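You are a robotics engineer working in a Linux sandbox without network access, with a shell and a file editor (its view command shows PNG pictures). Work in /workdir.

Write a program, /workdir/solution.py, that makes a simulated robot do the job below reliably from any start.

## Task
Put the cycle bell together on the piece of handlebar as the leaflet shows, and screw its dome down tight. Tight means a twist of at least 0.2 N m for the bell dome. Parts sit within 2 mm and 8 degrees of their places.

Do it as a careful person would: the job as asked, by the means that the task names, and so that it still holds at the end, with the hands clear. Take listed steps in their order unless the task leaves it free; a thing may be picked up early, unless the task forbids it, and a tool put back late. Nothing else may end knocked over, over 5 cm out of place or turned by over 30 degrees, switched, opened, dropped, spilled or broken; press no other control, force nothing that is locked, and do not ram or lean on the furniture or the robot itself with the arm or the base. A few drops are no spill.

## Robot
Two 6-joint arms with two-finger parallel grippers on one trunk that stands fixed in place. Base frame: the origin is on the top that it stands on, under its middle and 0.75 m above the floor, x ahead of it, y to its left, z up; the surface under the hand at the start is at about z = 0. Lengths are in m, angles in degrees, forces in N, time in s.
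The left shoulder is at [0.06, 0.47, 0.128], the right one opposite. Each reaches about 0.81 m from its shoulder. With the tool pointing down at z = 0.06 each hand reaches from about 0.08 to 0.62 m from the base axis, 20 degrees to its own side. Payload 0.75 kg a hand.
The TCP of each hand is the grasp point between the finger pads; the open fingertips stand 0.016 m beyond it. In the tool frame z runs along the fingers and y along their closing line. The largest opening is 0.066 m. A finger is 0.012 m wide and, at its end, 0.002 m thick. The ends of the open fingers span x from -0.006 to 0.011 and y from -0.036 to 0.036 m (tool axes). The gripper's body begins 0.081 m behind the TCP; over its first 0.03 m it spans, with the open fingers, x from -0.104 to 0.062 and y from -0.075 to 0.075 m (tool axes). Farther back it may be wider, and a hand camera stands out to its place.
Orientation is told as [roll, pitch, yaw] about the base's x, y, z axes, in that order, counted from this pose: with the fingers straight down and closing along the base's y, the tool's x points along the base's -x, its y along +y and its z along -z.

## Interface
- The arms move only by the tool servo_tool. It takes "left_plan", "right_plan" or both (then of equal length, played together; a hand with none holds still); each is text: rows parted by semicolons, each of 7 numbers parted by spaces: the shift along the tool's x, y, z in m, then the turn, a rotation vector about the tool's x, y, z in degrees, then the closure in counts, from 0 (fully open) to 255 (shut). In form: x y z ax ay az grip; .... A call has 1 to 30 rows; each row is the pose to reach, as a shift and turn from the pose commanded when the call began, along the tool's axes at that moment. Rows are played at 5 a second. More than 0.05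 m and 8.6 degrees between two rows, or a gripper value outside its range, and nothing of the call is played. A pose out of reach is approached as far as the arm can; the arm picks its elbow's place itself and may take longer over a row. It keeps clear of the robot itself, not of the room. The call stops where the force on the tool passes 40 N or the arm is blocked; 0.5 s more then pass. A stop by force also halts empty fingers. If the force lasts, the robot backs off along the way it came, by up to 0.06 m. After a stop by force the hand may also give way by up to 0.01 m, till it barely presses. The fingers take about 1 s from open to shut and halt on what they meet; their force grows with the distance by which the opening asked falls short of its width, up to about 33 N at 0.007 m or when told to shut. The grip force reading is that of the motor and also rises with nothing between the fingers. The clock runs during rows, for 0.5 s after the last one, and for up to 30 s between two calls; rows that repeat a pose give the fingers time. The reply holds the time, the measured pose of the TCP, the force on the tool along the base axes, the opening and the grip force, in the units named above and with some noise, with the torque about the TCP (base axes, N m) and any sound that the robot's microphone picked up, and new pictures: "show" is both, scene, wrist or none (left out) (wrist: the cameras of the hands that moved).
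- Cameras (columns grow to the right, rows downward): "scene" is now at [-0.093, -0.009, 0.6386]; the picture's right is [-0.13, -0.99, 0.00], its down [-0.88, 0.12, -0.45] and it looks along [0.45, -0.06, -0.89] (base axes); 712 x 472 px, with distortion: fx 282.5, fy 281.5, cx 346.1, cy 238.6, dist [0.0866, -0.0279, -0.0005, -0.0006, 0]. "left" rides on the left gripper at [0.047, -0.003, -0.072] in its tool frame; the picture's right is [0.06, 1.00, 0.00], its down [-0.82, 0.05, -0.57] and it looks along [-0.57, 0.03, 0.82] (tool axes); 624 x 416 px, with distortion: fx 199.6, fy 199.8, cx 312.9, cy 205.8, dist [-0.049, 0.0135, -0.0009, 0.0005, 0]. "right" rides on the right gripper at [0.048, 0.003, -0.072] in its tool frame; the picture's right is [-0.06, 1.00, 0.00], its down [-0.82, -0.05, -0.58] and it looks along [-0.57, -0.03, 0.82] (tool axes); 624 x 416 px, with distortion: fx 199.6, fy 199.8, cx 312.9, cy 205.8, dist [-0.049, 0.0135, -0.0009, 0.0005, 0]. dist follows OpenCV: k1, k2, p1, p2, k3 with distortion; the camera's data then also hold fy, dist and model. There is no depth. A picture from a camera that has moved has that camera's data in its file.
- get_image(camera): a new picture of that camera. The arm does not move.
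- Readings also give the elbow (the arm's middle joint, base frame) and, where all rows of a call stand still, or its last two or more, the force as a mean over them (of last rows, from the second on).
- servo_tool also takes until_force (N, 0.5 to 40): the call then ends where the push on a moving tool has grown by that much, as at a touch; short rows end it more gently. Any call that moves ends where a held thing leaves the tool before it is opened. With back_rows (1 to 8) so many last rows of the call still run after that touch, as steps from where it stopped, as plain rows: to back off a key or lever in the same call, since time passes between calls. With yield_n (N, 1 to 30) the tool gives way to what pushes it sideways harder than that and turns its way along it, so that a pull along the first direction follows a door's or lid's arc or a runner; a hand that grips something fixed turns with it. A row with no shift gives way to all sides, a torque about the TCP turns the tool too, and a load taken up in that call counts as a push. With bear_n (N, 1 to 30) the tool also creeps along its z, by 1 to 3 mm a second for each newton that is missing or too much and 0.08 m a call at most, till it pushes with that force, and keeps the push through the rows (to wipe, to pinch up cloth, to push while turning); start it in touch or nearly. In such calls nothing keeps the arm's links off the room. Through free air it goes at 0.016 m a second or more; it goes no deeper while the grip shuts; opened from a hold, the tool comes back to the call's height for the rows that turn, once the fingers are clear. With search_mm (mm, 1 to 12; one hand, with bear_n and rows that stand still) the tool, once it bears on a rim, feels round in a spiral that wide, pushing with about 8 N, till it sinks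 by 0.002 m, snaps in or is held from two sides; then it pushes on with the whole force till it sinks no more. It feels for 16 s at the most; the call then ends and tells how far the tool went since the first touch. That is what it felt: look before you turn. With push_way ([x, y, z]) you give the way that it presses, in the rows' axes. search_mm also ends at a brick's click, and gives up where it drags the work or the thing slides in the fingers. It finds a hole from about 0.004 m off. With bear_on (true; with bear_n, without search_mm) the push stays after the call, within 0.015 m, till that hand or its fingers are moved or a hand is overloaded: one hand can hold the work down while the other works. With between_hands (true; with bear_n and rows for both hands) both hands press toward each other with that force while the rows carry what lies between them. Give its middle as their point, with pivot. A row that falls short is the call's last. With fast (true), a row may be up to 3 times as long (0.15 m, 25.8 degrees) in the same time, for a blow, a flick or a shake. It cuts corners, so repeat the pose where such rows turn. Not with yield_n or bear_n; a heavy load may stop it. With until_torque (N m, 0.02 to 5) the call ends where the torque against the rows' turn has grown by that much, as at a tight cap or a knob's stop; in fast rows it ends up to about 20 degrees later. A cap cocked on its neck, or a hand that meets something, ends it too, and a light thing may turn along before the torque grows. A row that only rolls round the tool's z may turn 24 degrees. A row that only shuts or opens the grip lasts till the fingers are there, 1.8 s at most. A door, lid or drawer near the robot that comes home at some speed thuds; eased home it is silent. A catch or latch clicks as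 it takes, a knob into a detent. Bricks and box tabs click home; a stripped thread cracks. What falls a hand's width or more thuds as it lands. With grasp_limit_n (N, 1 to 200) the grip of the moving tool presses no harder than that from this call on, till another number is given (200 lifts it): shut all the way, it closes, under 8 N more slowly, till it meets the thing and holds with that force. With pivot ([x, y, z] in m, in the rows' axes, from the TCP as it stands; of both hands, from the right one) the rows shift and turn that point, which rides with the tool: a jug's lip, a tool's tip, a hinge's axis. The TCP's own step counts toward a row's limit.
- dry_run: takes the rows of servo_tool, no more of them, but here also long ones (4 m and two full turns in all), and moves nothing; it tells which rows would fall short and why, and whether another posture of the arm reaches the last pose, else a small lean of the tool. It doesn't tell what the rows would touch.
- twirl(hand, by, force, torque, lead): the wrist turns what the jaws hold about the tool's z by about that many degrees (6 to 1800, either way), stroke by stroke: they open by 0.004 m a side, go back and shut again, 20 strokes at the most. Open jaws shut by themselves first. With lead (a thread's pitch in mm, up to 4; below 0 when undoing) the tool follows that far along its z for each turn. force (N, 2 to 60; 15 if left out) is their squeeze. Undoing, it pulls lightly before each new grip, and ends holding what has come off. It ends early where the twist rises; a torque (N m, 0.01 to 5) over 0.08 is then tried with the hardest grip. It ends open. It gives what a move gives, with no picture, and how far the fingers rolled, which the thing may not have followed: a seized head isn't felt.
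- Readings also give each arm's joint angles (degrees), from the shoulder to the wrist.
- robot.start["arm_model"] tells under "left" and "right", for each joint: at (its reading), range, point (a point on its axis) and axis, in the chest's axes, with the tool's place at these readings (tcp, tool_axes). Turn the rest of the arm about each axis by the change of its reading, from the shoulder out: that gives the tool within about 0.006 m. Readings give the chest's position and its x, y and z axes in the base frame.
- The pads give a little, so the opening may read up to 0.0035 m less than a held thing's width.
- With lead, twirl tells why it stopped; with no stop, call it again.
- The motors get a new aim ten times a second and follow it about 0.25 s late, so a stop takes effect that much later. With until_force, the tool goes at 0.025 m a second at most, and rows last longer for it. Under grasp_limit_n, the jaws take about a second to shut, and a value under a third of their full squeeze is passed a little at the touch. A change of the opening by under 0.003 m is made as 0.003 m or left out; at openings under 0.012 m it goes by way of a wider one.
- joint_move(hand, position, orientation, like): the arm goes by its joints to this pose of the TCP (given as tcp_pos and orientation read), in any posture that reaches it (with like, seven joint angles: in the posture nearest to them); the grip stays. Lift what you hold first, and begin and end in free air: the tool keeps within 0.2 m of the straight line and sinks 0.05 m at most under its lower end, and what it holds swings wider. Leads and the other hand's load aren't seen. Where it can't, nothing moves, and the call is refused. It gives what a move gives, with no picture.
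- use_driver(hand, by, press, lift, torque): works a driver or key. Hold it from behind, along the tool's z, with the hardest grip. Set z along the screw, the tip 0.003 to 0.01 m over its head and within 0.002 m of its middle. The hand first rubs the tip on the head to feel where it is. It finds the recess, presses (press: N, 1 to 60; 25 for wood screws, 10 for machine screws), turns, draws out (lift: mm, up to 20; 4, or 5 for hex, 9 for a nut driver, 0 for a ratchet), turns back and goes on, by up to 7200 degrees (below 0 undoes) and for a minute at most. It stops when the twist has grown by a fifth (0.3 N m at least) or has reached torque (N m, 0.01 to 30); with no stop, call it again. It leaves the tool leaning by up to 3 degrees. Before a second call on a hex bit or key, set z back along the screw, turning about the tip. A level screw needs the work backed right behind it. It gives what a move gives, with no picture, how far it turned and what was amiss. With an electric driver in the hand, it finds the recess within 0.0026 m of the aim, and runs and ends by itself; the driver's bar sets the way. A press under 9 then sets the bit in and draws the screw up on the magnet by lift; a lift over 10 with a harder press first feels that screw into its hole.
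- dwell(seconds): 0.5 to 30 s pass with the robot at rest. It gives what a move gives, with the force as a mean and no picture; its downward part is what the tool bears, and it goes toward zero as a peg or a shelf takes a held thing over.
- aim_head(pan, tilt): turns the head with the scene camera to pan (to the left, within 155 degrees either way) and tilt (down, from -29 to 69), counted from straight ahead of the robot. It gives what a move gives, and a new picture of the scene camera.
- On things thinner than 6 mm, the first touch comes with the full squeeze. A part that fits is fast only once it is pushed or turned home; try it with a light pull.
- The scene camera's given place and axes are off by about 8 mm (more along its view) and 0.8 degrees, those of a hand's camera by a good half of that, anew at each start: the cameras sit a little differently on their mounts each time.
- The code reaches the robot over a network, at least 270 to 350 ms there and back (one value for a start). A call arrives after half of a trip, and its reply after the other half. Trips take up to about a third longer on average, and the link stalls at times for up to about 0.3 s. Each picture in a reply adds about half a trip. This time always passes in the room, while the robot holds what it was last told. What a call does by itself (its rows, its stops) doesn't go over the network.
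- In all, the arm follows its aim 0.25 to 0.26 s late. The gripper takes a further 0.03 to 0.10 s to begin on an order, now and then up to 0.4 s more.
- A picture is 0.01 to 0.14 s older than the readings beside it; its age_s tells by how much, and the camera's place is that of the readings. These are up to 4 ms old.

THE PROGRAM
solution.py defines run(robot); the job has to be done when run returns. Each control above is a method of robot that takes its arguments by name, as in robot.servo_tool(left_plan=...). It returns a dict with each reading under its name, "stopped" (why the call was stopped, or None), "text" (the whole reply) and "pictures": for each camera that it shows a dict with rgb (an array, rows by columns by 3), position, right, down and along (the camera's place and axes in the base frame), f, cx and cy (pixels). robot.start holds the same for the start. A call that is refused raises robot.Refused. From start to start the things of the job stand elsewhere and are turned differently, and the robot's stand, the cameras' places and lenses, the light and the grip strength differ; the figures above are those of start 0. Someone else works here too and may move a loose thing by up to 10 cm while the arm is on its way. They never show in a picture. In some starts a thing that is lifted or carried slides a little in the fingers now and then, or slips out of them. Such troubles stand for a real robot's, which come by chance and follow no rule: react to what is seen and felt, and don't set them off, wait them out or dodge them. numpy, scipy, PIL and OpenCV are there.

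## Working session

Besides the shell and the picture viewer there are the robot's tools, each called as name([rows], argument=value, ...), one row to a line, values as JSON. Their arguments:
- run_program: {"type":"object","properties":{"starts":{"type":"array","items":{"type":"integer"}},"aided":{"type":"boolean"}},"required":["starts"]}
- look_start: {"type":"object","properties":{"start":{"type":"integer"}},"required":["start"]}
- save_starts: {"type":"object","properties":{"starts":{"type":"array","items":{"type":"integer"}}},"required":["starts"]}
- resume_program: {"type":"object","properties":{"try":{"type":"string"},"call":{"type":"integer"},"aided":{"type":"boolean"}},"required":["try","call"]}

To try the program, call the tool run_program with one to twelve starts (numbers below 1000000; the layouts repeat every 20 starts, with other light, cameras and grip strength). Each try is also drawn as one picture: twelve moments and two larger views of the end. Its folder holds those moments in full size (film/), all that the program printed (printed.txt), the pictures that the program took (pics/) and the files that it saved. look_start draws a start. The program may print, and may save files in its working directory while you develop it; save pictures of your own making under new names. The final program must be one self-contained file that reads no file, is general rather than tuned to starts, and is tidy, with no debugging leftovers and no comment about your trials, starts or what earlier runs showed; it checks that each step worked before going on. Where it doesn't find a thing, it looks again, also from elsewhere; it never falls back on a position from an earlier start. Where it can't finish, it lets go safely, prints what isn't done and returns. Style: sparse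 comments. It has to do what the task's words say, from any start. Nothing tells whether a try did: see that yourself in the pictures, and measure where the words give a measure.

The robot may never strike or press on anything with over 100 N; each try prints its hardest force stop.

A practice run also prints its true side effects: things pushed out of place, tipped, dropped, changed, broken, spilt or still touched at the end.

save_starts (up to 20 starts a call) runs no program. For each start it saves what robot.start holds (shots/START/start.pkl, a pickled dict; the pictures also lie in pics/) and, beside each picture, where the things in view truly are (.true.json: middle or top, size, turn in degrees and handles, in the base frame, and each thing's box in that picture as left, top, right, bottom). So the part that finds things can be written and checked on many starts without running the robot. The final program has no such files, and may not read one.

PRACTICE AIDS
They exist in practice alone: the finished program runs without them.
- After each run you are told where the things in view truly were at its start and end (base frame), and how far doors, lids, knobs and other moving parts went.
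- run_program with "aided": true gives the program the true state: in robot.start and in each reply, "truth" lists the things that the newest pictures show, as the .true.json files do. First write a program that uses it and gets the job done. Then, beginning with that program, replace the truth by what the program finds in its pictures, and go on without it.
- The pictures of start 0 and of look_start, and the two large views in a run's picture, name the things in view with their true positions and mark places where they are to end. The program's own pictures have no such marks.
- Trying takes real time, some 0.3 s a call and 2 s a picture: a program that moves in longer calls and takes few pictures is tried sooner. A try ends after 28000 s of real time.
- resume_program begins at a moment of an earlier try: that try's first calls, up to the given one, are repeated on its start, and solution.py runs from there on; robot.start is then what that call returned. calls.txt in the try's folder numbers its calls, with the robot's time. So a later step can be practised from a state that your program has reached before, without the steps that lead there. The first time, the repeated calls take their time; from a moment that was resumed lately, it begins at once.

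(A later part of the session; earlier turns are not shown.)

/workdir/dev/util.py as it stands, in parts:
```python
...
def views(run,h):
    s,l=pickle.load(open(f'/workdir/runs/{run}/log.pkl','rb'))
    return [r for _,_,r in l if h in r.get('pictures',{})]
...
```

```bash
cd /workdir; df -h . | tail -1; ls runs/006_start8 runs/006_start8/pics | head -20; python3 - <<'E'
import sys; sys.path.insert(0,'/workdir/dev')
from util import *
v=views('006_start8','left')[0]
a=v['pictures']['left']; print({k:(x if k!='rgb' else x.shape) for k,x in a.items()})
for f in sorted(glob.glob('/workdir/runs/006_start8/pics/*left*'))[:4]:
    b=cv2.imread(f)
    if b is not None: print(f,np.abs(b[...,::-1].astype(int)-a['rgb']).max())
print(v.keys())
E
head -5 runs/006_start8/calls.txt | cut -c1-300
mkdir -p src
cat > src/a_base.py <<'E'
"""Assembles the cycle bell. Lengths are in mm and angles in degrees; poses are 4 x 4 matrices."""
from collections import namedtuple
from functools import lru_cache

import cv2
import numpy as np
from scipy.optimize import least_squares
from scipy.spatial.transform import Rotation


# ---------------------------------------------------------------- poses and kinematics

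def frame(rotation=None, place=(0, 0, 0)):
    pose = np.eye(4)
    if rotation is not None:
        pose[:3, :3] = rotation
    pose[:3, 3] = place
    return pose


def inv(pose):
    return frame(pose[:3, :3].T, -pose[:3, :3].T @ pose[:3, 3])


def turn(x=0., y=0., z=0.):
    return cv2.Rodrigues(np.radians(np.array([x, y, z], float)))[0]


def twist(v):
    return frame(turn(*v[3:]), v[:3])


def untwist(pose):
    return np.r_[pose[:3, 3], Rotation.from_matrix(pose[:3, :3]).as_rotvec(degrees=True)]


def at(x=0., y=0., z=0., yaw=0.):
    return frame(turn(z=yaw), (x, y, z))


def raised(pose, by):
    return at(z=by) @ pose


def apply(pose, points):
    return np.asarray(points, float) @ pose[:3, :3].T + pose[:3, 3]


def unit(v):
    return v / np.maximum(np.linalg.norm(v, axis=-1, keepdims=True), 1e-12)


def wrap(angle, period=360):
    return (angle + period / 2) % period - period / 2


def yaw_of(pose):
    return np.degrees(np.arctan2(pose[1, 0] - pose[0, 1], pose[0, 0] + pose[1, 1]))


def tilt_of(pose):
    return np.degrees(np.arccos(np.clip(pose[2, 2], -1, 1)))


def gap(a, b):
    return np.linalg.norm(a[:2, 3] - b[:2, 3])


DOWN = frame(np.diag([-1., 1., -1.]))
SIDE = {"left": 1, "right": -1}
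UPPER_ARM = np.array([59.5, 0, 300])
FOREARM, HAND = 300., 200.
JOINT_LOW = np.array([-170, -70, 27, -150, 14, -168])
JOINT_HIGH = np.array([170, 68, 165, 150, 121, 168])


def shoulder(hand):
    return np.array([60, 470 * SIDE[hand], 128.])


def forward(hand, q):
    upper = turn(z=q[0]) @ turn(y=q[1])
    fore = upper @ turn(y=q[2])
    tool = fore @ turn(z=q[3]) @ turn(y=q[4]) @ turn(z=q[5])
    return frame(tool, shoulder(hand) + upper @ UPPER_ARM + FOREARM * fore[:, 2] + HAND * tool[:, 2])


def inverse(hand, pose):
    """Joint angles for a tool pose; out of reach, those of the stretched arm."""
    wrist = pose[:3, 3] - HAND * pose[:3, 2] - shoulder(hand)
    upper, kink = np.linalg.norm(UPPER_ARM), np.arctan2(UPPER_ARM[0], UPPER_ARM[2])
    bend = np.arccos(np.clip((wrist @ wrist - upper ** 2 - FOREARM ** 2) / (2 * upper * FOREARM), -1, 1))
    lift = np.arctan2(np.hypot(*wrist[:2]), wrist[2]) - np.arctan2(FOREARM * np.sin(bend), upper + FOREARM * np.cos(bend))
    q = np.degrees([np.arctan2(wrist[1], wrist[0]), lift - kink, bend + kink])
    m = (turn(z=q[0]) @ turn(y=q[1] + q[2])).T @ pose[:3, :3]
    return np.r_[q, np.degrees([np.arctan2(m[1, 2], m[0, 2]), np.arccos(np.clip(m[2, 2], -1, 1)), np.arctan2(m[2, 1], -m[2, 0])])]


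def slack(q):
    """How far the joints are from their nearest limit."""
    return min((q - JOINT_LOW).min(), (JOINT_HIGH - q).min())


E
cat > src/b_shapes.py <<'E'
# ---------------------------------------------------------------- shapes

# Colour cues: weights on red, green and blue that rise from outside an edge to inside it.
DARK = np.array([-1, -1, -1.]) / 3
BLUE = np.array([-1, 0, 1.])
RED = np.array([.8, -.96, 0])
PALE = np.array([0, .2, .8])
BRASS = np.array([.48, .4, -.88])
ALONG_Y = np.array([[1., 0, 0], [0, 0, -1], [0, 1, 0]])
OUTLINE, FACE, ALWAYS = 0, 1, 2


def circle(r, x=0., y=0., n=24, start=0, end=360):
    a = np.radians(np.linspace(start, end, n, endpoint=end - start < 360))
    return np.c_[x + r * np.cos(a), y + r * np.sin(a)]


def box(x0, x1, y0, y1):
    return np.array([[x0, y0], [x1, y0], [x1, y1], [x0, y1]], float)


def stadium(half, r):
    return np.r_[circle(r, half, 0, 9, -90, 90), circle(r, -half, 0, 9, 90, 270)]


class Shape:
    """Convex prisms that fill space, and samples of the edges by which a camera knows them."""

    def __init__(self, step=1.):
        self.step, self.solids, self.rows = step, [], []

    def line(self, a, b, out1, out2, cue, weight=1., signed=True, kind=OUTLINE, owner=-1):
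        length = np.linalg.norm(b - a)
        n = max(1, round(length / self.step))
        for t in (np.arange(n) + .5) / n:
            self.rows.append(np.r_[a + t * (b - a), (b - a) / length, out1, out2, cue,
                                   weight * min(1, length / n / self.step), signed, kind, owner])

    def prism(self, polygon, z0, z1, cue=None, axes=np.eye(3), ends=(0, 1), **style):
        sides = np.roll(polygon, -1, 0) - polygon
        out = np.c_[unit(np.c_[sides[:, 1], -sides[:, 0]]), np.zeros(len(sides))] @ axes.T
        low, high = [np.c_[polygon, np.full(len(sides), z)] @ axes.T for z in (z0, z1)]
        up = axes[:, 2]
        self.solids.append((np.r_[out, [up, -up]], np.r_[(out * low).sum(1), z1, -z0], np.r_[low, high]))
        if cue is None:
            return
        style["owner"] = len(self.solids) - 1
        for i in range(len(sides)):
            self.line(low[i], high[i], out[i], out[i - 1], cue, **style)
            for end in ends:
                rim = (low, high)[end]
                self.line(rim[i - 1], rim[i], out[i - 1], (-up, up)[end], cue, **style)

    def ring(self, polygon, z, cue, closed=True, facing=1, **style):
        points = np.c_[polygon, np.full(len(polygon), z)]
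        for i in range(0 if closed else 1, len(points)):
            a, b = points[i - 1], points[i]
            self.line(a, b, unit(np.cross(b - a, [0, 0, 1])), [0, 0, facing], cue, kind=FACE, **style)

    def done(self):
        rows = np.array(self.rows)
        self.points, self.along, self.out1, self.out2, self.cue = [rows[:, i:i + 3] for i in range(0, 15, 3)]
        self.weight, self.signed, self.kind, self.owner = rows[:, 15:].T
        self.corners = np.concatenate([s[2] for s in self.solids] or [self.points])
        return self

    def distance(self, points):
        return np.min([(points @ out.T - level).max(1) for out, level, _ in self.solids], 0)

    def hides(self, eye, points, owner=None, shrink=.3):
        hidden = np.zeros(len(points), bool)
        for i, (out, level, _) in enumerate(self.solids):
            rate = (points - eye) @ out.T
            rate[abs(rate) < 1e-9] = 1e-9
            t = (level - shrink - out @ eye) / rate
            crossed = np.where(rate < 0, t, 0).max(1) < np.minimum(np.where(rate > 0, t, 1).min(1), 1)
            hidden |= crossed if owner is None else crossed & (owner != i)
        return hidden

    def visible(self, eye):
        """Indices of the edge samples seen from eye, and their outward directions across the view."""
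        view = eye - self.points
        faces1, faces2 = (view * self.out1).sum(1) > 0, (view * self.out2).sum(1) > 0
        i = np.flatnonzero(np.where(self.kind == OUTLINE, faces1 != faces2, faces2 | (self.kind == ALWAYS)))
        i = i[~self.hides(eye, self.points[i], self.owner[i])]
        out = self.out1[i] + self.out2[i] * (self.kind[i, None] == OUTLINE)
        across = unit(np.cross(self.along[i], view[i]))
        return i, across * np.sign((across * out).sum(1))[:, None]


FRONT_PIN, SIDE_PIN = (-19., -2.), (0., -15.)
FLOOR, RIM, PIN_TOP, POST_TOP = 44., 50.2, 61., 78.


def stand_shape():
    s = Shape(2.)
    s.prism(box(-28, 28, -72, 72), 0, 3.8, BLUE)
    for y in (43.4, -56.8):
        s.prism(box(-14.6, 14.6, 3.8, 42.2), y, y + 13.4, BLUE, ALONG_Y, weight=.3)
    s.prism(circle(11, 0, 29.2), -68, 68, PALE, ALONG_Y, weight=.2, signed=False)
    s.prism(circle(27.5, n=48), 41.3, FLOOR, PALE, ends=(0,), weight=.3, signed=False)
    s.ring(circle(27.55, n=44, start=-160, end=160), RIM, PALE, closed=False, signed=False)
    s.ring(circle(26, n=44, start=-160, end=160), RIM, DARK, closed=False, weight=.4)
    for x in (-20, 20):
        for y in (-64, 64):
            s.ring(circle(4.6, x, y, 12), 5, -BLUE)
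    s.prism(circle(3, n=8), FLOOR, POST_TOP)
    for pin in (FRONT_PIN, SIDE_PIN):
        s.prism(circle(1.5, *pin, 6), FLOOR, PIN_TOP)
    return s.done()


def lever_shape():
    s = Shape()
    s.prism(circle(4.36), 0, 9.3, RED)
    s.prism(box(-22.4, -2.6, -3.45, 3.45), .2, 2.4, RED)
    pad = [[-25.5, -8.1], [-23.4, -8.1], [-22.4, -7.1], [-22.4, 7.1], [-23.4, 8.1], [-25.5, 8.1], [-26.5, 7.1], [-26.5, -7.1]]
    s.prism(np.array(pad), .5, 14, RED, weight=.6)
    sector = np.r_[[[3, -.8]], circle(18.1, n=4, start=-14, end=14), [[3, .8]]]
    s.prism(sector @ turn(z=-28.5)[:2, :2].T, 0, 2.4, RED)
    s.ring(circle(1.95, n=10), 9.3, DARK, weight=2)
    return s.done()


def gear_shape():
    s = Shape()
    s.prism(circle(9.4, n=36), 3.6, 9.8, PALE)
    s.prism(circle(4.5, n=12), 0, 3.6)
    s.ring(circle(1.86, n=10), 9.8, DARK, weight=3)
    return s.done()


def bridge_shape():
    s = Shape()
    s.prism(stadium(11.45, 4), 0, 6.3, BLUE)
    for x in (-11.5, 11.5):
        s.ring(circle(1.85, x, 0, 10), 6.3, DARK, weight=2)
    return s.done()


def striker_shape():
    s = Shape()
    s.prism(circle(5.75), 0, 15.2, DARK, weight=.3)
    s.prism(stadium(15, 5.6), 15.2, 18, .3 * DARK - .7 * BRASS)
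    s.ring(circle(3.25, n=16), 18, DARK, weight=2)
    for x in (-15, 15):
        s.prism(circle(5.15, x), 18, 21.7, BRASS)
        s.ring(circle(1.67, x, 0, 8), 22.2, -BRASS)
    return s.done()


# Corners of a finger in the tool frame, with y counted from the inner face of its tip.
FINGER = np.array([[17.04, 21.64, -29.53], [8.42, 2.65, 13.85], [8.41, .04, 15.78], [-1.76, -.08, 15.58],
                   [-16.89, 4.16, -25.75], [-25, 6.42, -47.99], [-19.63, 7.96, -58.4], [-19.41, 7.86, -62.86]])
TIP = np.array([3.3, 0, 15.7])


def finger_corners(width, side):
    return (FINGER + [0, width / 2, 0]) * [1, side, 1]


def finger_shape(width):
    s = Shape()
    for side in (-1, 1):
        corners = finger_corners(width, side)
        for i, out in ((0, (1, .5, .3)), (2, (0, -1, 1)), (3, (-1, -1, 0)), (4, (-1, -1, 0)), (6, (-1, -1, 0))):
            s.line(corners[i], corners[i + 1], np.array(out) * [1, side, 1], np.zeros(3), DARK, kind=ALWAYS)
    return s.done()


STAND = stand_shape()


E
cat > src/c_vision.py <<'E'
# ---------------------------------------------------------------- fitting shapes to pictures

Fit = namedtuple("Fit", "pose quality seen information")


class Picture:
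    """A picture with its lens, the camera's pose, and what is known to block the view."""

    def __init__(self, data):
        self.rgb = np.asarray(data["rgb"], np.float32)
        self.focal = np.array([data["f"], data.get("fy", data["f"])])
        self.centre = np.array([data["cx"], data["cy"]])
        self.dist = np.array(data.get("dist", np.zeros(5)), float)
        u, _, vt = np.linalg.svd(np.array([data["right"], data["down"], data["along"]]).T)
        self.camera = frame(u @ vt, np.array(data["position"]) * 1000)
        self.blocked = np.zeros(self.rgb.shape[:2], bool)

    def project(self, points):
        """Pixels of points given in the camera's frame."""
        z = np.maximum(points[..., 2], 1e-3)
        x, y = points[..., 0] / z, points[..., 1] / z
        k1, k2, p1, p2, k3 = self.dist
        r = np.minimum(x * x + y * y, 4)
        g = 1 + r * (k1 + r * (k2 + r * k3))
        bent = [x * g + 2 * p1 * x * y + p2 * (r + 2 * x * x), y * g + p1 * (r + 2 * y * y) + 2 * p2 * x * y]
        return np.stack(bent, -1) * self.focal + self.centre

    def pixels(self, points):
        return self.project(apply(inv(self.camera), points))

    def rays(self, pixels):
        matrix = np.array([[self.focal[0], 0, self.centre[0]], [0, self.focal[1], self.centre[1]], [0, 0, 1]])
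        flat = cv2.undistortPoints(np.asarray(pixels, float).reshape(-1, 1, 2), matrix, self.dist)[:, 0]
        return np.c_[flat, np.ones(len(flat))] @ self.camera[:3, :3].T

    def ground(self, pixels, z=0.):
        rays, eye = self.rays(pixels), self.camera[:3, 3]
        return eye + rays * ((z - eye[2]) / np.minimum(rays[:, 2:], -1e-3))

    def shows(self, points):
        local = apply(inv(self.camera), points)
        pixels = self.project(local)
        ok = (local[:, 2] > 15) & (abs(local[:, :2]) < 2 * local[:, 2:]).all(1)
        ok &= (pixels > 4).all(1) & (pixels < np.array(self.blocked.shape[::-1]) - 5).all(1)
        ok[ok] = ~self.blocked[tuple(np.round(pixels[ok, ::-1]).astype(int).T)]
        return ok

    def block_fingers(self, mount, width):
        mask = np.zeros(self.blocked.shape, np.uint8)
        for side in (-1, 1):
            edge = self.project(apply(inv(mount), finger_corners(width, side)[[0, 1, 2, 3, 4, 5, 7]]))
            far = self.centre[0] + side * 900
            rest = [[edge[-1, 0], 900], [far, 900], [far, edge[0, 1] - 25], edge[0] + [side * 60, -8]]
            cv2.fillPoly(mask, [np.round(np.r_[edge, rest]).astype(np.int32)], 1)
        self.blocked = cv2.dilate(mask, cv2.getStructuringElement(cv2.MORPH_ELLIPSE, (5, 5))) > 0

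    def outline(self, shape, pose, others=()):
        """The visible edge samples of a shape: indices, pixels and outward normals."""
        eye = self.camera[:3, 3]
        i, across = shape.visible(apply(inv(pose), eye))
        points = apply(pose, shape.points[i])
        ok = self.shows(points)
        for other, place in others:
            ok[ok] = ~other.hides(apply(inv(place), eye), apply(inv(place), points[ok]), shrink=-1.)
        i, across = i[ok], across[ok]
        pixels, ahead, beside = [self.pixels(apply(pose, shape.points[i] + .1 * d)) for d in (0, shape.along[i], across)]
        normals = unit(ahead - pixels)[:, ::-1] * [1, -1]
        return i, pixels, normals * np.sign((normals * (beside - pixels)).sum(1))[:, None]

    def contrast(self, shape, i, pixels, normals, reach):
        """Each sample's edge strength at offsets along its normal."""
        offsets = np.arange(-reach - 1.5, reach + 1.6, .5)
        grid = pixels[:, None] + offsets[:, None] * normals[:, None]
        along = (normals[:, ::-1] * [-.8, .8])[:, None]
        colours = sum(cv2.remap(self.rgb, (grid + k * along).astype(np.float32), None, cv2.INTER_CUBIC,
                                borderMode=cv2.BORDER_REPLICATE) for k in (-1, 0, 1)) / 3
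        v = (colours * shape.cue[i, None]).sum(2)
        step = (v[:, :-4] + v[:, 1:-3] - v[:, 3:-1] - v[:, 4:]) / 2
        return offsets[2:-2], np.where(shape.signed[i, None] > 0, step, abs(step))

    def match(self, shape, pose, reach, others=()):
        """Edges found near those of a shape: indices, pixels, normals and weights (0 where none is found)."""
        i, pixels, normals = self.outline(shape, pose, others)
        if not len(i):
            return i, pixels, normals, np.zeros(0)
        offsets, step = self.contrast(shape, i, pixels, normals, reach)
        inner = step[:, 1:-1]
        peak = (inner >= step[:, :-2]) & (inner > step[:, 2:]) & (inner > 4)
        best = np.where(peak, np.sqrt(abs(inner)) / (1 + (offsets[1:-1] / reach) ** 2), 0).argmax(1)
        rows = np.arange(len(i))
        a, b, c = [step[rows, best + k] for k in range(3)]
        shift = (offsets[best + 1] + .25 * (a - c) / np.minimum(a - 2 * b + c, -1e-6)) * peak[rows, best]
        return i, pixels + shift[:, None] * normals, normals, shape.weight[i] * b * b / (b * b + 100) * peak[rows, best]

    def best_shift(self, shape, pose, reach, others=()):
        """The shift in pixels at which a shape's outline agrees best with the picture, and how well."""
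        i, pixels, normals = self.outline(shape, pose, others)
        if len(i) < 12:
            return np.zeros(2), 0.
        offsets, step = self.contrast(shape, i, pixels, normals, int(reach * 1.5))
        shifts = np.mgrid[-reach:reach + 1, -reach:reach + 1].reshape(2, -1).T
        k = np.clip(np.round((shifts @ normals.T - offsets[0]) * 2).astype(int), 0, len(offsets) - 1)
        score = np.tanh(step / 15)[np.arange(len(i)), k] @ shape.weight[i] / shape.weight[i].sum()
        return shifts[score.argmax()], score.max()

    def slid(self, pose, shift, height):
        """The pose moved level so that its picture moves by shift."""
        point = pose[:3, 3] + [0, 0, height]
        return frame(None, self.ground(self.pixels(point) + shift, point[2])[0] - point) @ pose

    def fit(self, shape, guess, sigma, reaches=(4, 3, 2, 2), others=(), start=None):
        """The pose that fits the edges best, given a guess with the spread sigma along its own axes."""
        x = np.zeros(6) if start is None else untwist(inv(guess) @ start)
        prior = np.diag(1 / np.asarray(sigma, float) ** 2)
        for reach in reaches:
            i, pixels, normals, weights = self.match(shape, guess @ twist(x), reach, others)
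            if np.count_nonzero(weights) < 8:
                return Fit(guess, 0., 0., np.zeros((6, 6)))

            def misses(v):
                return ((self.pixels(apply(guess @ twist(v), shape.points[i])) - pixels) * normals).sum(1)

            slopes = np.array([(misses(x + .01 * e) - misses(x)) / .01 for e in np.eye(6)]).T
            for _ in range(3):
                miss = misses(x)
                weighted = slopes.T * weights / (1 + (5 * miss / reach) ** 2)
                x = x - np.linalg.solve(weighted @ slopes + prior, weighted @ miss + prior @ x)
        seen = shape.weight[i].sum()
        return Fit(guess @ twist(x), weights @ (abs(misses(x)) < .8) / seen, seen, weighted @ slopes)


E
cat > src/d_arm.py <<'E'
# ---------------------------------------------------------------- arms

OPENINGS = [0, 9.9, 18.9, 34.9, 49.9, 65.6], [255, 220, 180, 120, 60, 0]
WIDE = 65.6
# How far each joint's command turns before the joint follows it back.
BACKLASH = np.array([.36, 1.8, .65, .25, .45, .4])


class Trouble(Exception):
    pass


def nominal_mount(hand):
    x = np.array([.06 * SIDE[hand], .9982, 0])
    z = np.array([-.574, .0345 * SIDE[hand], .8182])
    z = unit(z - x * (x @ z))
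    return frame(np.array([x, np.cross(z, x), z]).T, [47.5, -2.8 * SIDE[hand], -72])


def between(a, b, step, angle=7.):
    """Evenly spaced poses on the straight way from a (left out) to b."""
    move = untwist(inv(a) @ b)
    n = int(max(1, np.ceil(np.linalg.norm(move[:3]) / step), np.ceil(np.linalg.norm(move[3:]) / angle)))
    return [a @ twist(move * (k + 1) / n) for k in range(n)]


class Arm:
    """One arm, moved in true poses: it allows for joint offsets and friction, and knows its camera's mount."""

    def __init__(self, robot, hand):
        self.robot, self.hand = robot, hand
        self.mount = nominal_mount(hand)
        self.offsets = np.zeros(6)
        self.stand, self.sightings = None, []
        self.grip = 0
        self.backlash = BACKLASH.copy()
        self.read(robot.start)
        self.forget_aim()

    def read(self, reply):
        self.reply = reply
        angles = Rotation.from_euler("xyz", reply[self.hand + "_orientation"], degrees=True)
        self.joints = inverse(self.hand, frame(angles.as_matrix(), np.array(reply[self.hand + "_tcp_pos"]) * 1000) @ DOWN)
        self.width = reply[self.hand + "_width"] * 1000
        return reply

    def forget_aim(self):
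        """After a call that moved the commanded pose by itself, takes it to be where the tool is."""
        self.aim = self.joints.copy()
        self.sag = np.zeros(6)

    @property
    def tool(self):
        return forward(self.hand, self.joints + self.offsets)

    def solve(self, pose):
        return inverse(self.hand, pose) - self.offsets

    def play(self, aims, look=False, hold=1, **options):
        """Commands a series of joint angles; tells whether all of it was played."""
        poses = [forward(self.hand, self.aim)]
        for aim in aims:
            poses += between(poses[-1], forward(self.hand, aim), 45, 8)
        poses += poses[-1:] * hold
        while len(poses) > 1:
            rows = [untwist(inv(poses[0]) @ pose) for pose in poses[1:21]]
            poses = poses[len(rows):]
            plan = ";".join("%.6f %.6f %.6f %.4f %.4f %.4f %d" % (*row[:3] / 1000, *row[3:], self.grip) for row in rows)
            show = "wrist" if look and len(poses) == 1 else "none"
            reply = self.read(self.robot.servo_tool(**{self.hand + "_plan": plan}, show=show, **options))
            if reply["stopped"] or any("out of reach" in key for key in reply):
                self.forget_aim()
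                return False
        self.aim = np.array(aims[-1])
        return True

    def follow(self, poses, look=False, **options):
        """Goes through the poses, leading each joint by its backlash."""
        q, lead = self.joints, self.aim - self.joints
        aims, run = [], np.zeros(6)
        for pose in poses:
            step = self.solve(pose) - q
            q = q + step
            run = np.where(step * run < 0, step, run + step)
            edge = self.sag + np.sign(step) * self.backlash / 2
            lead = lead + (edge - lead) * np.clip(abs(step) / .08, 0, 1)
            aims.append(q + lead)
        before = self.joints
        done = self.play(aims, look, **options)
        if done:
            lead = self.aim - self.joints
            moved = (abs(run) > .15) & ((abs(self.joints - before) > .1) | (abs(run) > 1))
            self.sag += moved * np.where(abs(run) > 3, 1, .6) * (lead - np.sign(run) * self.backlash / 2 - self.sag)
            self.sag = np.clip(self.sag, lead - self.backlash * .7, lead + self.backlash * .7)
        return done

    def move(self, pose, step=20, look=False, **options):
        return self.follow(between(self.tool, pose, step), look, **options)

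    def open(self, width, look=False):
        self.grip = round(np.interp(width, *OPENINGS))
        return self.play([self.aim], look)

    def picture(self):
        """The hand camera's picture from where the arm stands now."""
        if self.hand not in self.reply.get("pictures", {}):
            self.reply = {**self.reply, "pictures": self.robot.get_image(camera=self.hand)["pictures"]}
        picture = Picture(self.reply["pictures"][self.hand])
        picture.camera = self.tool @ self.mount
        picture.block_fingers(self.mount, self.width)
        return picture

    def calibrate_mount(self):
        """Finds how the camera sits on the hand from its view of the fingers at three openings."""
        information, pull = np.diag(1 / np.array([3, 3, 4, .45, .45, .45]) ** 2), np.zeros(6)
        nominal = nominal_mount(self.hand)
        # The fingers are fitted in the camera's frame, so that their pose errs as the mount does.
        for width in (14, 36, WIDE):
            self.open(width, look=True)
            picture = self.picture()
            picture.camera, picture.blocked = np.eye(4), picture.blocked & False
            fingers = finger_shape(self.width).moved(inv(nominal))
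            guess = twist(np.linalg.solve(information, pull))
            if not pull.any():
                guess = at(*picture.best_shift(fingers, guess, 22)[0] * .35)
            fit = picture.fit(fingers, np.eye(4), [3, 3, 4, .45, .45, .45], (10, 8, 6, 4, 3, 2, 2), start=guess)
            if fit.quality > .4:
                information += fit.information
                pull += fit.information @ untwist(fit.pose)
        if not pull.any():
            raise Trouble("the %s camera does not show its fingers" % self.hand)
        self.mount = nominal @ inv(twist(np.linalg.solve(information, pull)))

    def learn(self, picture, fit):
        """Refits the joint offsets and the stand's place to all sightings of the stand."""
        spread = np.linalg.inv(fit.information + np.eye(6) * 1e-3) + np.diag([.4, .4, .4, .1, .1, .1]) ** 2
        self.sightings.append((self.joints, self.mount @ inv(picture.camera) @ fit.pose, np.linalg.cholesky(np.linalg.inv(spread)).T))

        def misses(x):
            stand = inv(at(x[6], x[7], 0, x[8]))
            return np.concatenate([x[:6] / 1.5] + [weight @ untwist(stand @ forward(self.hand, q + x[:6]) @ seen)
                                                   for q, seen, weight in self.sightings])

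        x = least_squares(misses, np.r_[self.offsets, fit.pose[:2, 3], yaw_of(fit.pose)], loss="soft_l1", f_scale=2).x
        self.offsets, self.stand = x[:6], at(x[6], x[7], 0, x[8])


E
python3 - <<'E'
import re
p='/workdir/src/b_shapes.py'; s=open(p).read()
s=s.replace('''    def distance(self, points):''','''    def moved(self, pose):
        self.points = apply(pose, self.points)
        self.along, self.out1, self.out2 = [v @ pose[:3, :3].T for v in (self.along, self.out1, self.out2)]
        return self

    def distance(self, points):''')
open(p,'w').write(s)
E
cat > dev/hook.py <<'E'


# DEV
import pickle as _pk, time as _time, traceback as _tb
np.set_printoptions(precision=2,suppress=True,linewidth=220)
_LOG=[];_NOTES=[]
def note(*a):
    _NOTES.append('[%d] '%len(_LOG)+' '.join(('%.2f'%x if isinstance(x,float) else str(x)) for x in a))
class _Rec:
    def __init__(s,r): s._r=r; s.start=r.start; s.Refused=r.Refused
    def __getattr__(s,n):
        def f(**k):
            try: r=getattr(s._r,n)(**k)
            except s.Refused as e:
                note('REFUSED',n,e); raise
            _LOG.append((n,k,{**r,'pictures':{c:{**p,'rgb':cv2.imencode('.png',np.asarray(p['rgb'],np.uint8))[1]} for c,p in r.get('pictures',{}).items()}}))
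            if r.get('stopped'): note('STOPPED',r['stopped'])
            for key in r:
                if 'sound' in key or 'reach' in key: note('REPLY',key,r[key])
            return r
        return f
_run=run
def run(robot):
    t=_time.process_time()
    try: _run(_Rec(robot))
    except Exception: _NOTES.append(_tb.format_exc()); print('CRASH',_tb.format_exc()[-600:])
    finally:
        print('calls',len(_LOG),'pics',sum(len(x[2]['pictures']) for x in _LOG),'t',_LOG[-1][2].get('t') if _LOG else 0,'cpu %.0f'%(_time.process_time()-t))
        open('notes.txt','w').write('\n'.join(_NOTES)+'\n'); _pk.dump((robot.start,_LOG),open('log.pkl','wb'))
E
cat > dev/exp1.py <<'E'
def truth_of(robot,name):
    for t in robot.start['truth']:
        if t['name']==name: return np.array(t['centre'])*1000,t['yaw']
def sight(arm,first=False):
    pic=arm.picture(); g=arm.stand
    if len(arm.sightings)<3:
        s,sc=pic.best_shift(STAND,g,30); g2=pic.slid(g,s,20)
        f=pic.fit(STAND,g,[15,15,10,4,4,4],(10,8,6,4,3,2,2),start=g2)
    else: f=pic.fit(STAND,g,[3,3,3,1,1,1],(6,4,3,2,2))
    note('sight',untwist(inv(g)@f.pose),f.quality,f.seen); arm.learn(pic,f); note('  ',arm.offsets,untwist(arm.stand))
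def run(robot):
    h,st={8:('left',(375,30)),0:('right',(375,-60)),18:('right',(275,30))}[{637:8,644:0,499:18}[round(truth_of(robot,'bell leaflet')[0][0])]]
    arm=Arm(robot,h); o=Arm(robot,'left' if h=='right' else 'right')
    o.move(at(300,350*SIDE[o.hand],250)@DOWN,40)
    arm.calibrate_mount(); note(untwist(inv(nominal_mount(h))@arm.mount))
    arm.stand=at(*st)
    for yaw,z in ((0,130),(60,110),(-60,110),(0,110)):
        arm.move(at(st[0],st[1],z,yaw)@DOWN,35,look=True); sight(arm)
    rng=np.random.default_rng(0)
    for k in range(10):
        T=arm.stand@at(rng.uniform(-20,0),rng.uniform(-15,0),115,rng.uniform(-80,80))@DOWN
        arm.move(raised(T,15))
        for i,dz in enumerate((0,0,0,0,-3,-6,-10)):
            U=raised(T,dz); q0=arm.joints; a0=arm.aim; arm.move(U); 
            note(k,dz,(arm.tool-U)[:3,3],untwist(inv(U)@arm.tool)[3:],'want',arm.solve(U)-q0,'cmd',arm.aim-a0,'got',arm.joints-q0)
E
cat src/[a-d]_*.py dev/exp1.py dev/hook.py > solution.py
```

```text
/dev/vda        252G  1.7G   80G   3% /
runs/006_start8:
calls.txt
film
film.png
log.pkl
pics
printed.txt
solution.py

runs/006_start8/pics:
000_left.json
000_left.png
000_right.json
000_right.png
000_scene.json
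000_scene.png
002_left.json
002_left.png
004_left.json
004_left.png
{'position': array([0.2679, 0.1614, 0.3165]), 'right': array([-0.0591,  0.9982,  0.0103]), 'down': array([0.8217, 0.0428, 0.5684]), 'along': array([ 0.5669,  0.042 , -0.8227]), 'f': 199.6, 'cx': 312.9, 'cy': 205.8, 'fy': 199.8, 'dist': array([-0.049 ,  0.0135, -0.0009,  0.0005,  0.    ]), 'model': 'radial', 'age_s': 0.05, 'rgb': (416, 624, 3)}
/workdir/runs/006_start8/pics/000_left.png 231
/workdir/runs/006_start8/pics/002_left.png 0
dict_keys(['stopped', 'text', 't', 'left_tcp_pos', 'left_orientation', 'left_wrist_force', 'left_mean force', 'left_wrist_torque', 'left_width', 'left_finger_force', 'left_joint angles', 'left_elbow', 'right_tcp_pos', 'right_orientation', 'right_wrist_force', 'right_mean force', 'right_wrist_torque', 'right_width', 'right_finger_force', 'right_joint angles', 'right_elbow', "left joints allow a turn about the tool's z of", 'chest position', 'chest axes', 'head pan, tilt', 'truth', 'pictures'])
1 2.7 s servo_tool
2 5.2 s servo_tool
3 7.8 s servo_tool
4 10.6 s servo_tool
5 13.4 s servo_tool
```

run_program(starts=[8,0,18], aided=true)

```text
start 8: the program ran to its end; ended at 151 s after 89 calls; force stops 0; side effects: none; picture: runs/007_start8/film.png
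truly, at the start (base frame, m): red thumb lever middle [0.258, 0.02, 0.008], turned 115.0 degrees; cream gear wheel middle [0.475, -0.019, 0.005], turned -16.0 degrees; blue gear bridge middle [0.324, 0.011, 0.003], turned -93.0 degrees; bell striker middle [0.477, 0.025, 0.011], turned -151.0 degrees; bell dome middle [0.385, 0.163, 0.015], turned -40.0 degrees; striker rest middle [0.335, -0.18, 0.01], turned -90.0 degrees; bell leaflet middle [0.637, -0.006, 0.133], turned -88.0 degrees
truly, at the end (base frame, m): red thumb lever middle [0.258, 0.02, 0.008], turned 115.0 degrees; cream gear wheel middle [0.475, -0.019, 0.005], turned -16.0 degrees; blue gear bridge middle [0.324, 0.011, 0.003], turned -93.0 degrees; bell striker middle [0.477, 0.025, 0.011], turned -151.0 degrees; bell dome middle [0.385, 0.163, 0.015], turned -40.0 degrees; striker rest middle [0.335, -0.18, 0.01], turned -90.0 degrees; bell leaflet middle [0.637, -0.006, 0.133], turned -88.0 degrees
calls 89 pics 7 t 150.7 cpu 1

start 0: the program ran to its end; ended at 143 s after 89 calls; force stops 0; side effects: none; picture: runs/007_start0/film.png
truly, at the start (base frame, m): red thumb lever middle [0.385, 0.186, 0.008], turned -175.0 degrees; cream gear wheel middle [0.201, 0.15, 0.005], turned 69.0 degrees; blue gear bridge middle [0.416, -0.118, 0.003], turned -88.0 degrees; bell striker middle [0.354, -0.156, 0.011], turned -21.0 degrees; bell dome middle [0.306, 0.148, 0.015], turned -46.0 degrees; striker rest middle [0.335, -0.23, 0.01], turned -90.0 degrees; bell leaflet middle [0.644, -0.034, 0.133], turned -92.0 degrees; scrap tray middle [0.37, 0.52, 0.013], turned -90.0 degrees
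truly, at the end (base frame, m): red thumb lever middle [0.385, 0.186, 0.008], turned -175.0 degrees; cream gear wheel middle [0.201, 0.15, 0.005], turned 69.0 degrees; blue gear bridge middle [0.416, -0.118, 0.003], turned -88.0 degrees; bell striker middle [0.354, -0.156, 0.011], turned -21.0 degrees; bell dome middle [0.306, 0.148, 0.015], turned -46.0 degrees; striker rest middle [0.335, -0.23, 0.01], turned -90.0 degrees; bell leaflet middle [0.644, -0.034, 0.133], turned -92.0 degrees; scrap tray middle [0.37, 0.52, 0.013], turned -90.0 degrees; new seal middle [0.28, 0.6, 0.007], turned -90.0 degrees; cracked seal middle [0.465, 0.59, 0.007], turned -90.0 degrees
calls 89 pics 7 t 143.1 cpu 1

start 18: the program ran to its end; ended at 148 s after 89 calls; force stops 0; side effects: none; picture: runs/007_start18/film.png
truly, at the start (base frame, m): red thumb lever middle [0.346, -0.049, 0.008], turned 93.0 degrees; cream gear wheel middle [0.237, -0.126, 0.005], turned 178.0 degrees; blue gear bridge middle [0.214, -0.076, 0.003], turned -42.0 degrees; bell striker middle [0.166, 0.066, 0.011], turned 144.0 degrees; bell dome middle [0.092, -0.154, 0.015], turned 158.0 degrees; striker rest middle [0.235, -0.18, 0.01], turned -90.0 degrees; bell leaflet middle [0.499, 0.048, 0.133], turned -95.0 degrees
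truly, at the end (base frame, m): red thumb lever middle [0.346, -0.049, 0.008], turned 93.0 degrees; cream gear wheel middle [0.237, -0.126, 0.005], turned 178.0 degrees; blue gear bridge middle [0.214, -0.076, 0.003], turned -42.0 degrees; bell striker middle [0.166, 0.066, 0.011], turned 144.0 degrees; bell dome middle [0.092, -0.154, 0.015], turned 158.0 degrees; bell leaflet middle [0.499, 0.048, 0.133], turned -95.0 degrees; striker rest middle [0.235, -0.18, 0.01], turned -90.0 degrees; scrap tray middle [0.27, 0.57, 0.013], turned -90.0 degrees; cracked seal middle [0.365, 0.64, 0.007], turned -90.0 degrees
calls 89 pics 7 t 148.0 cpu 1
```

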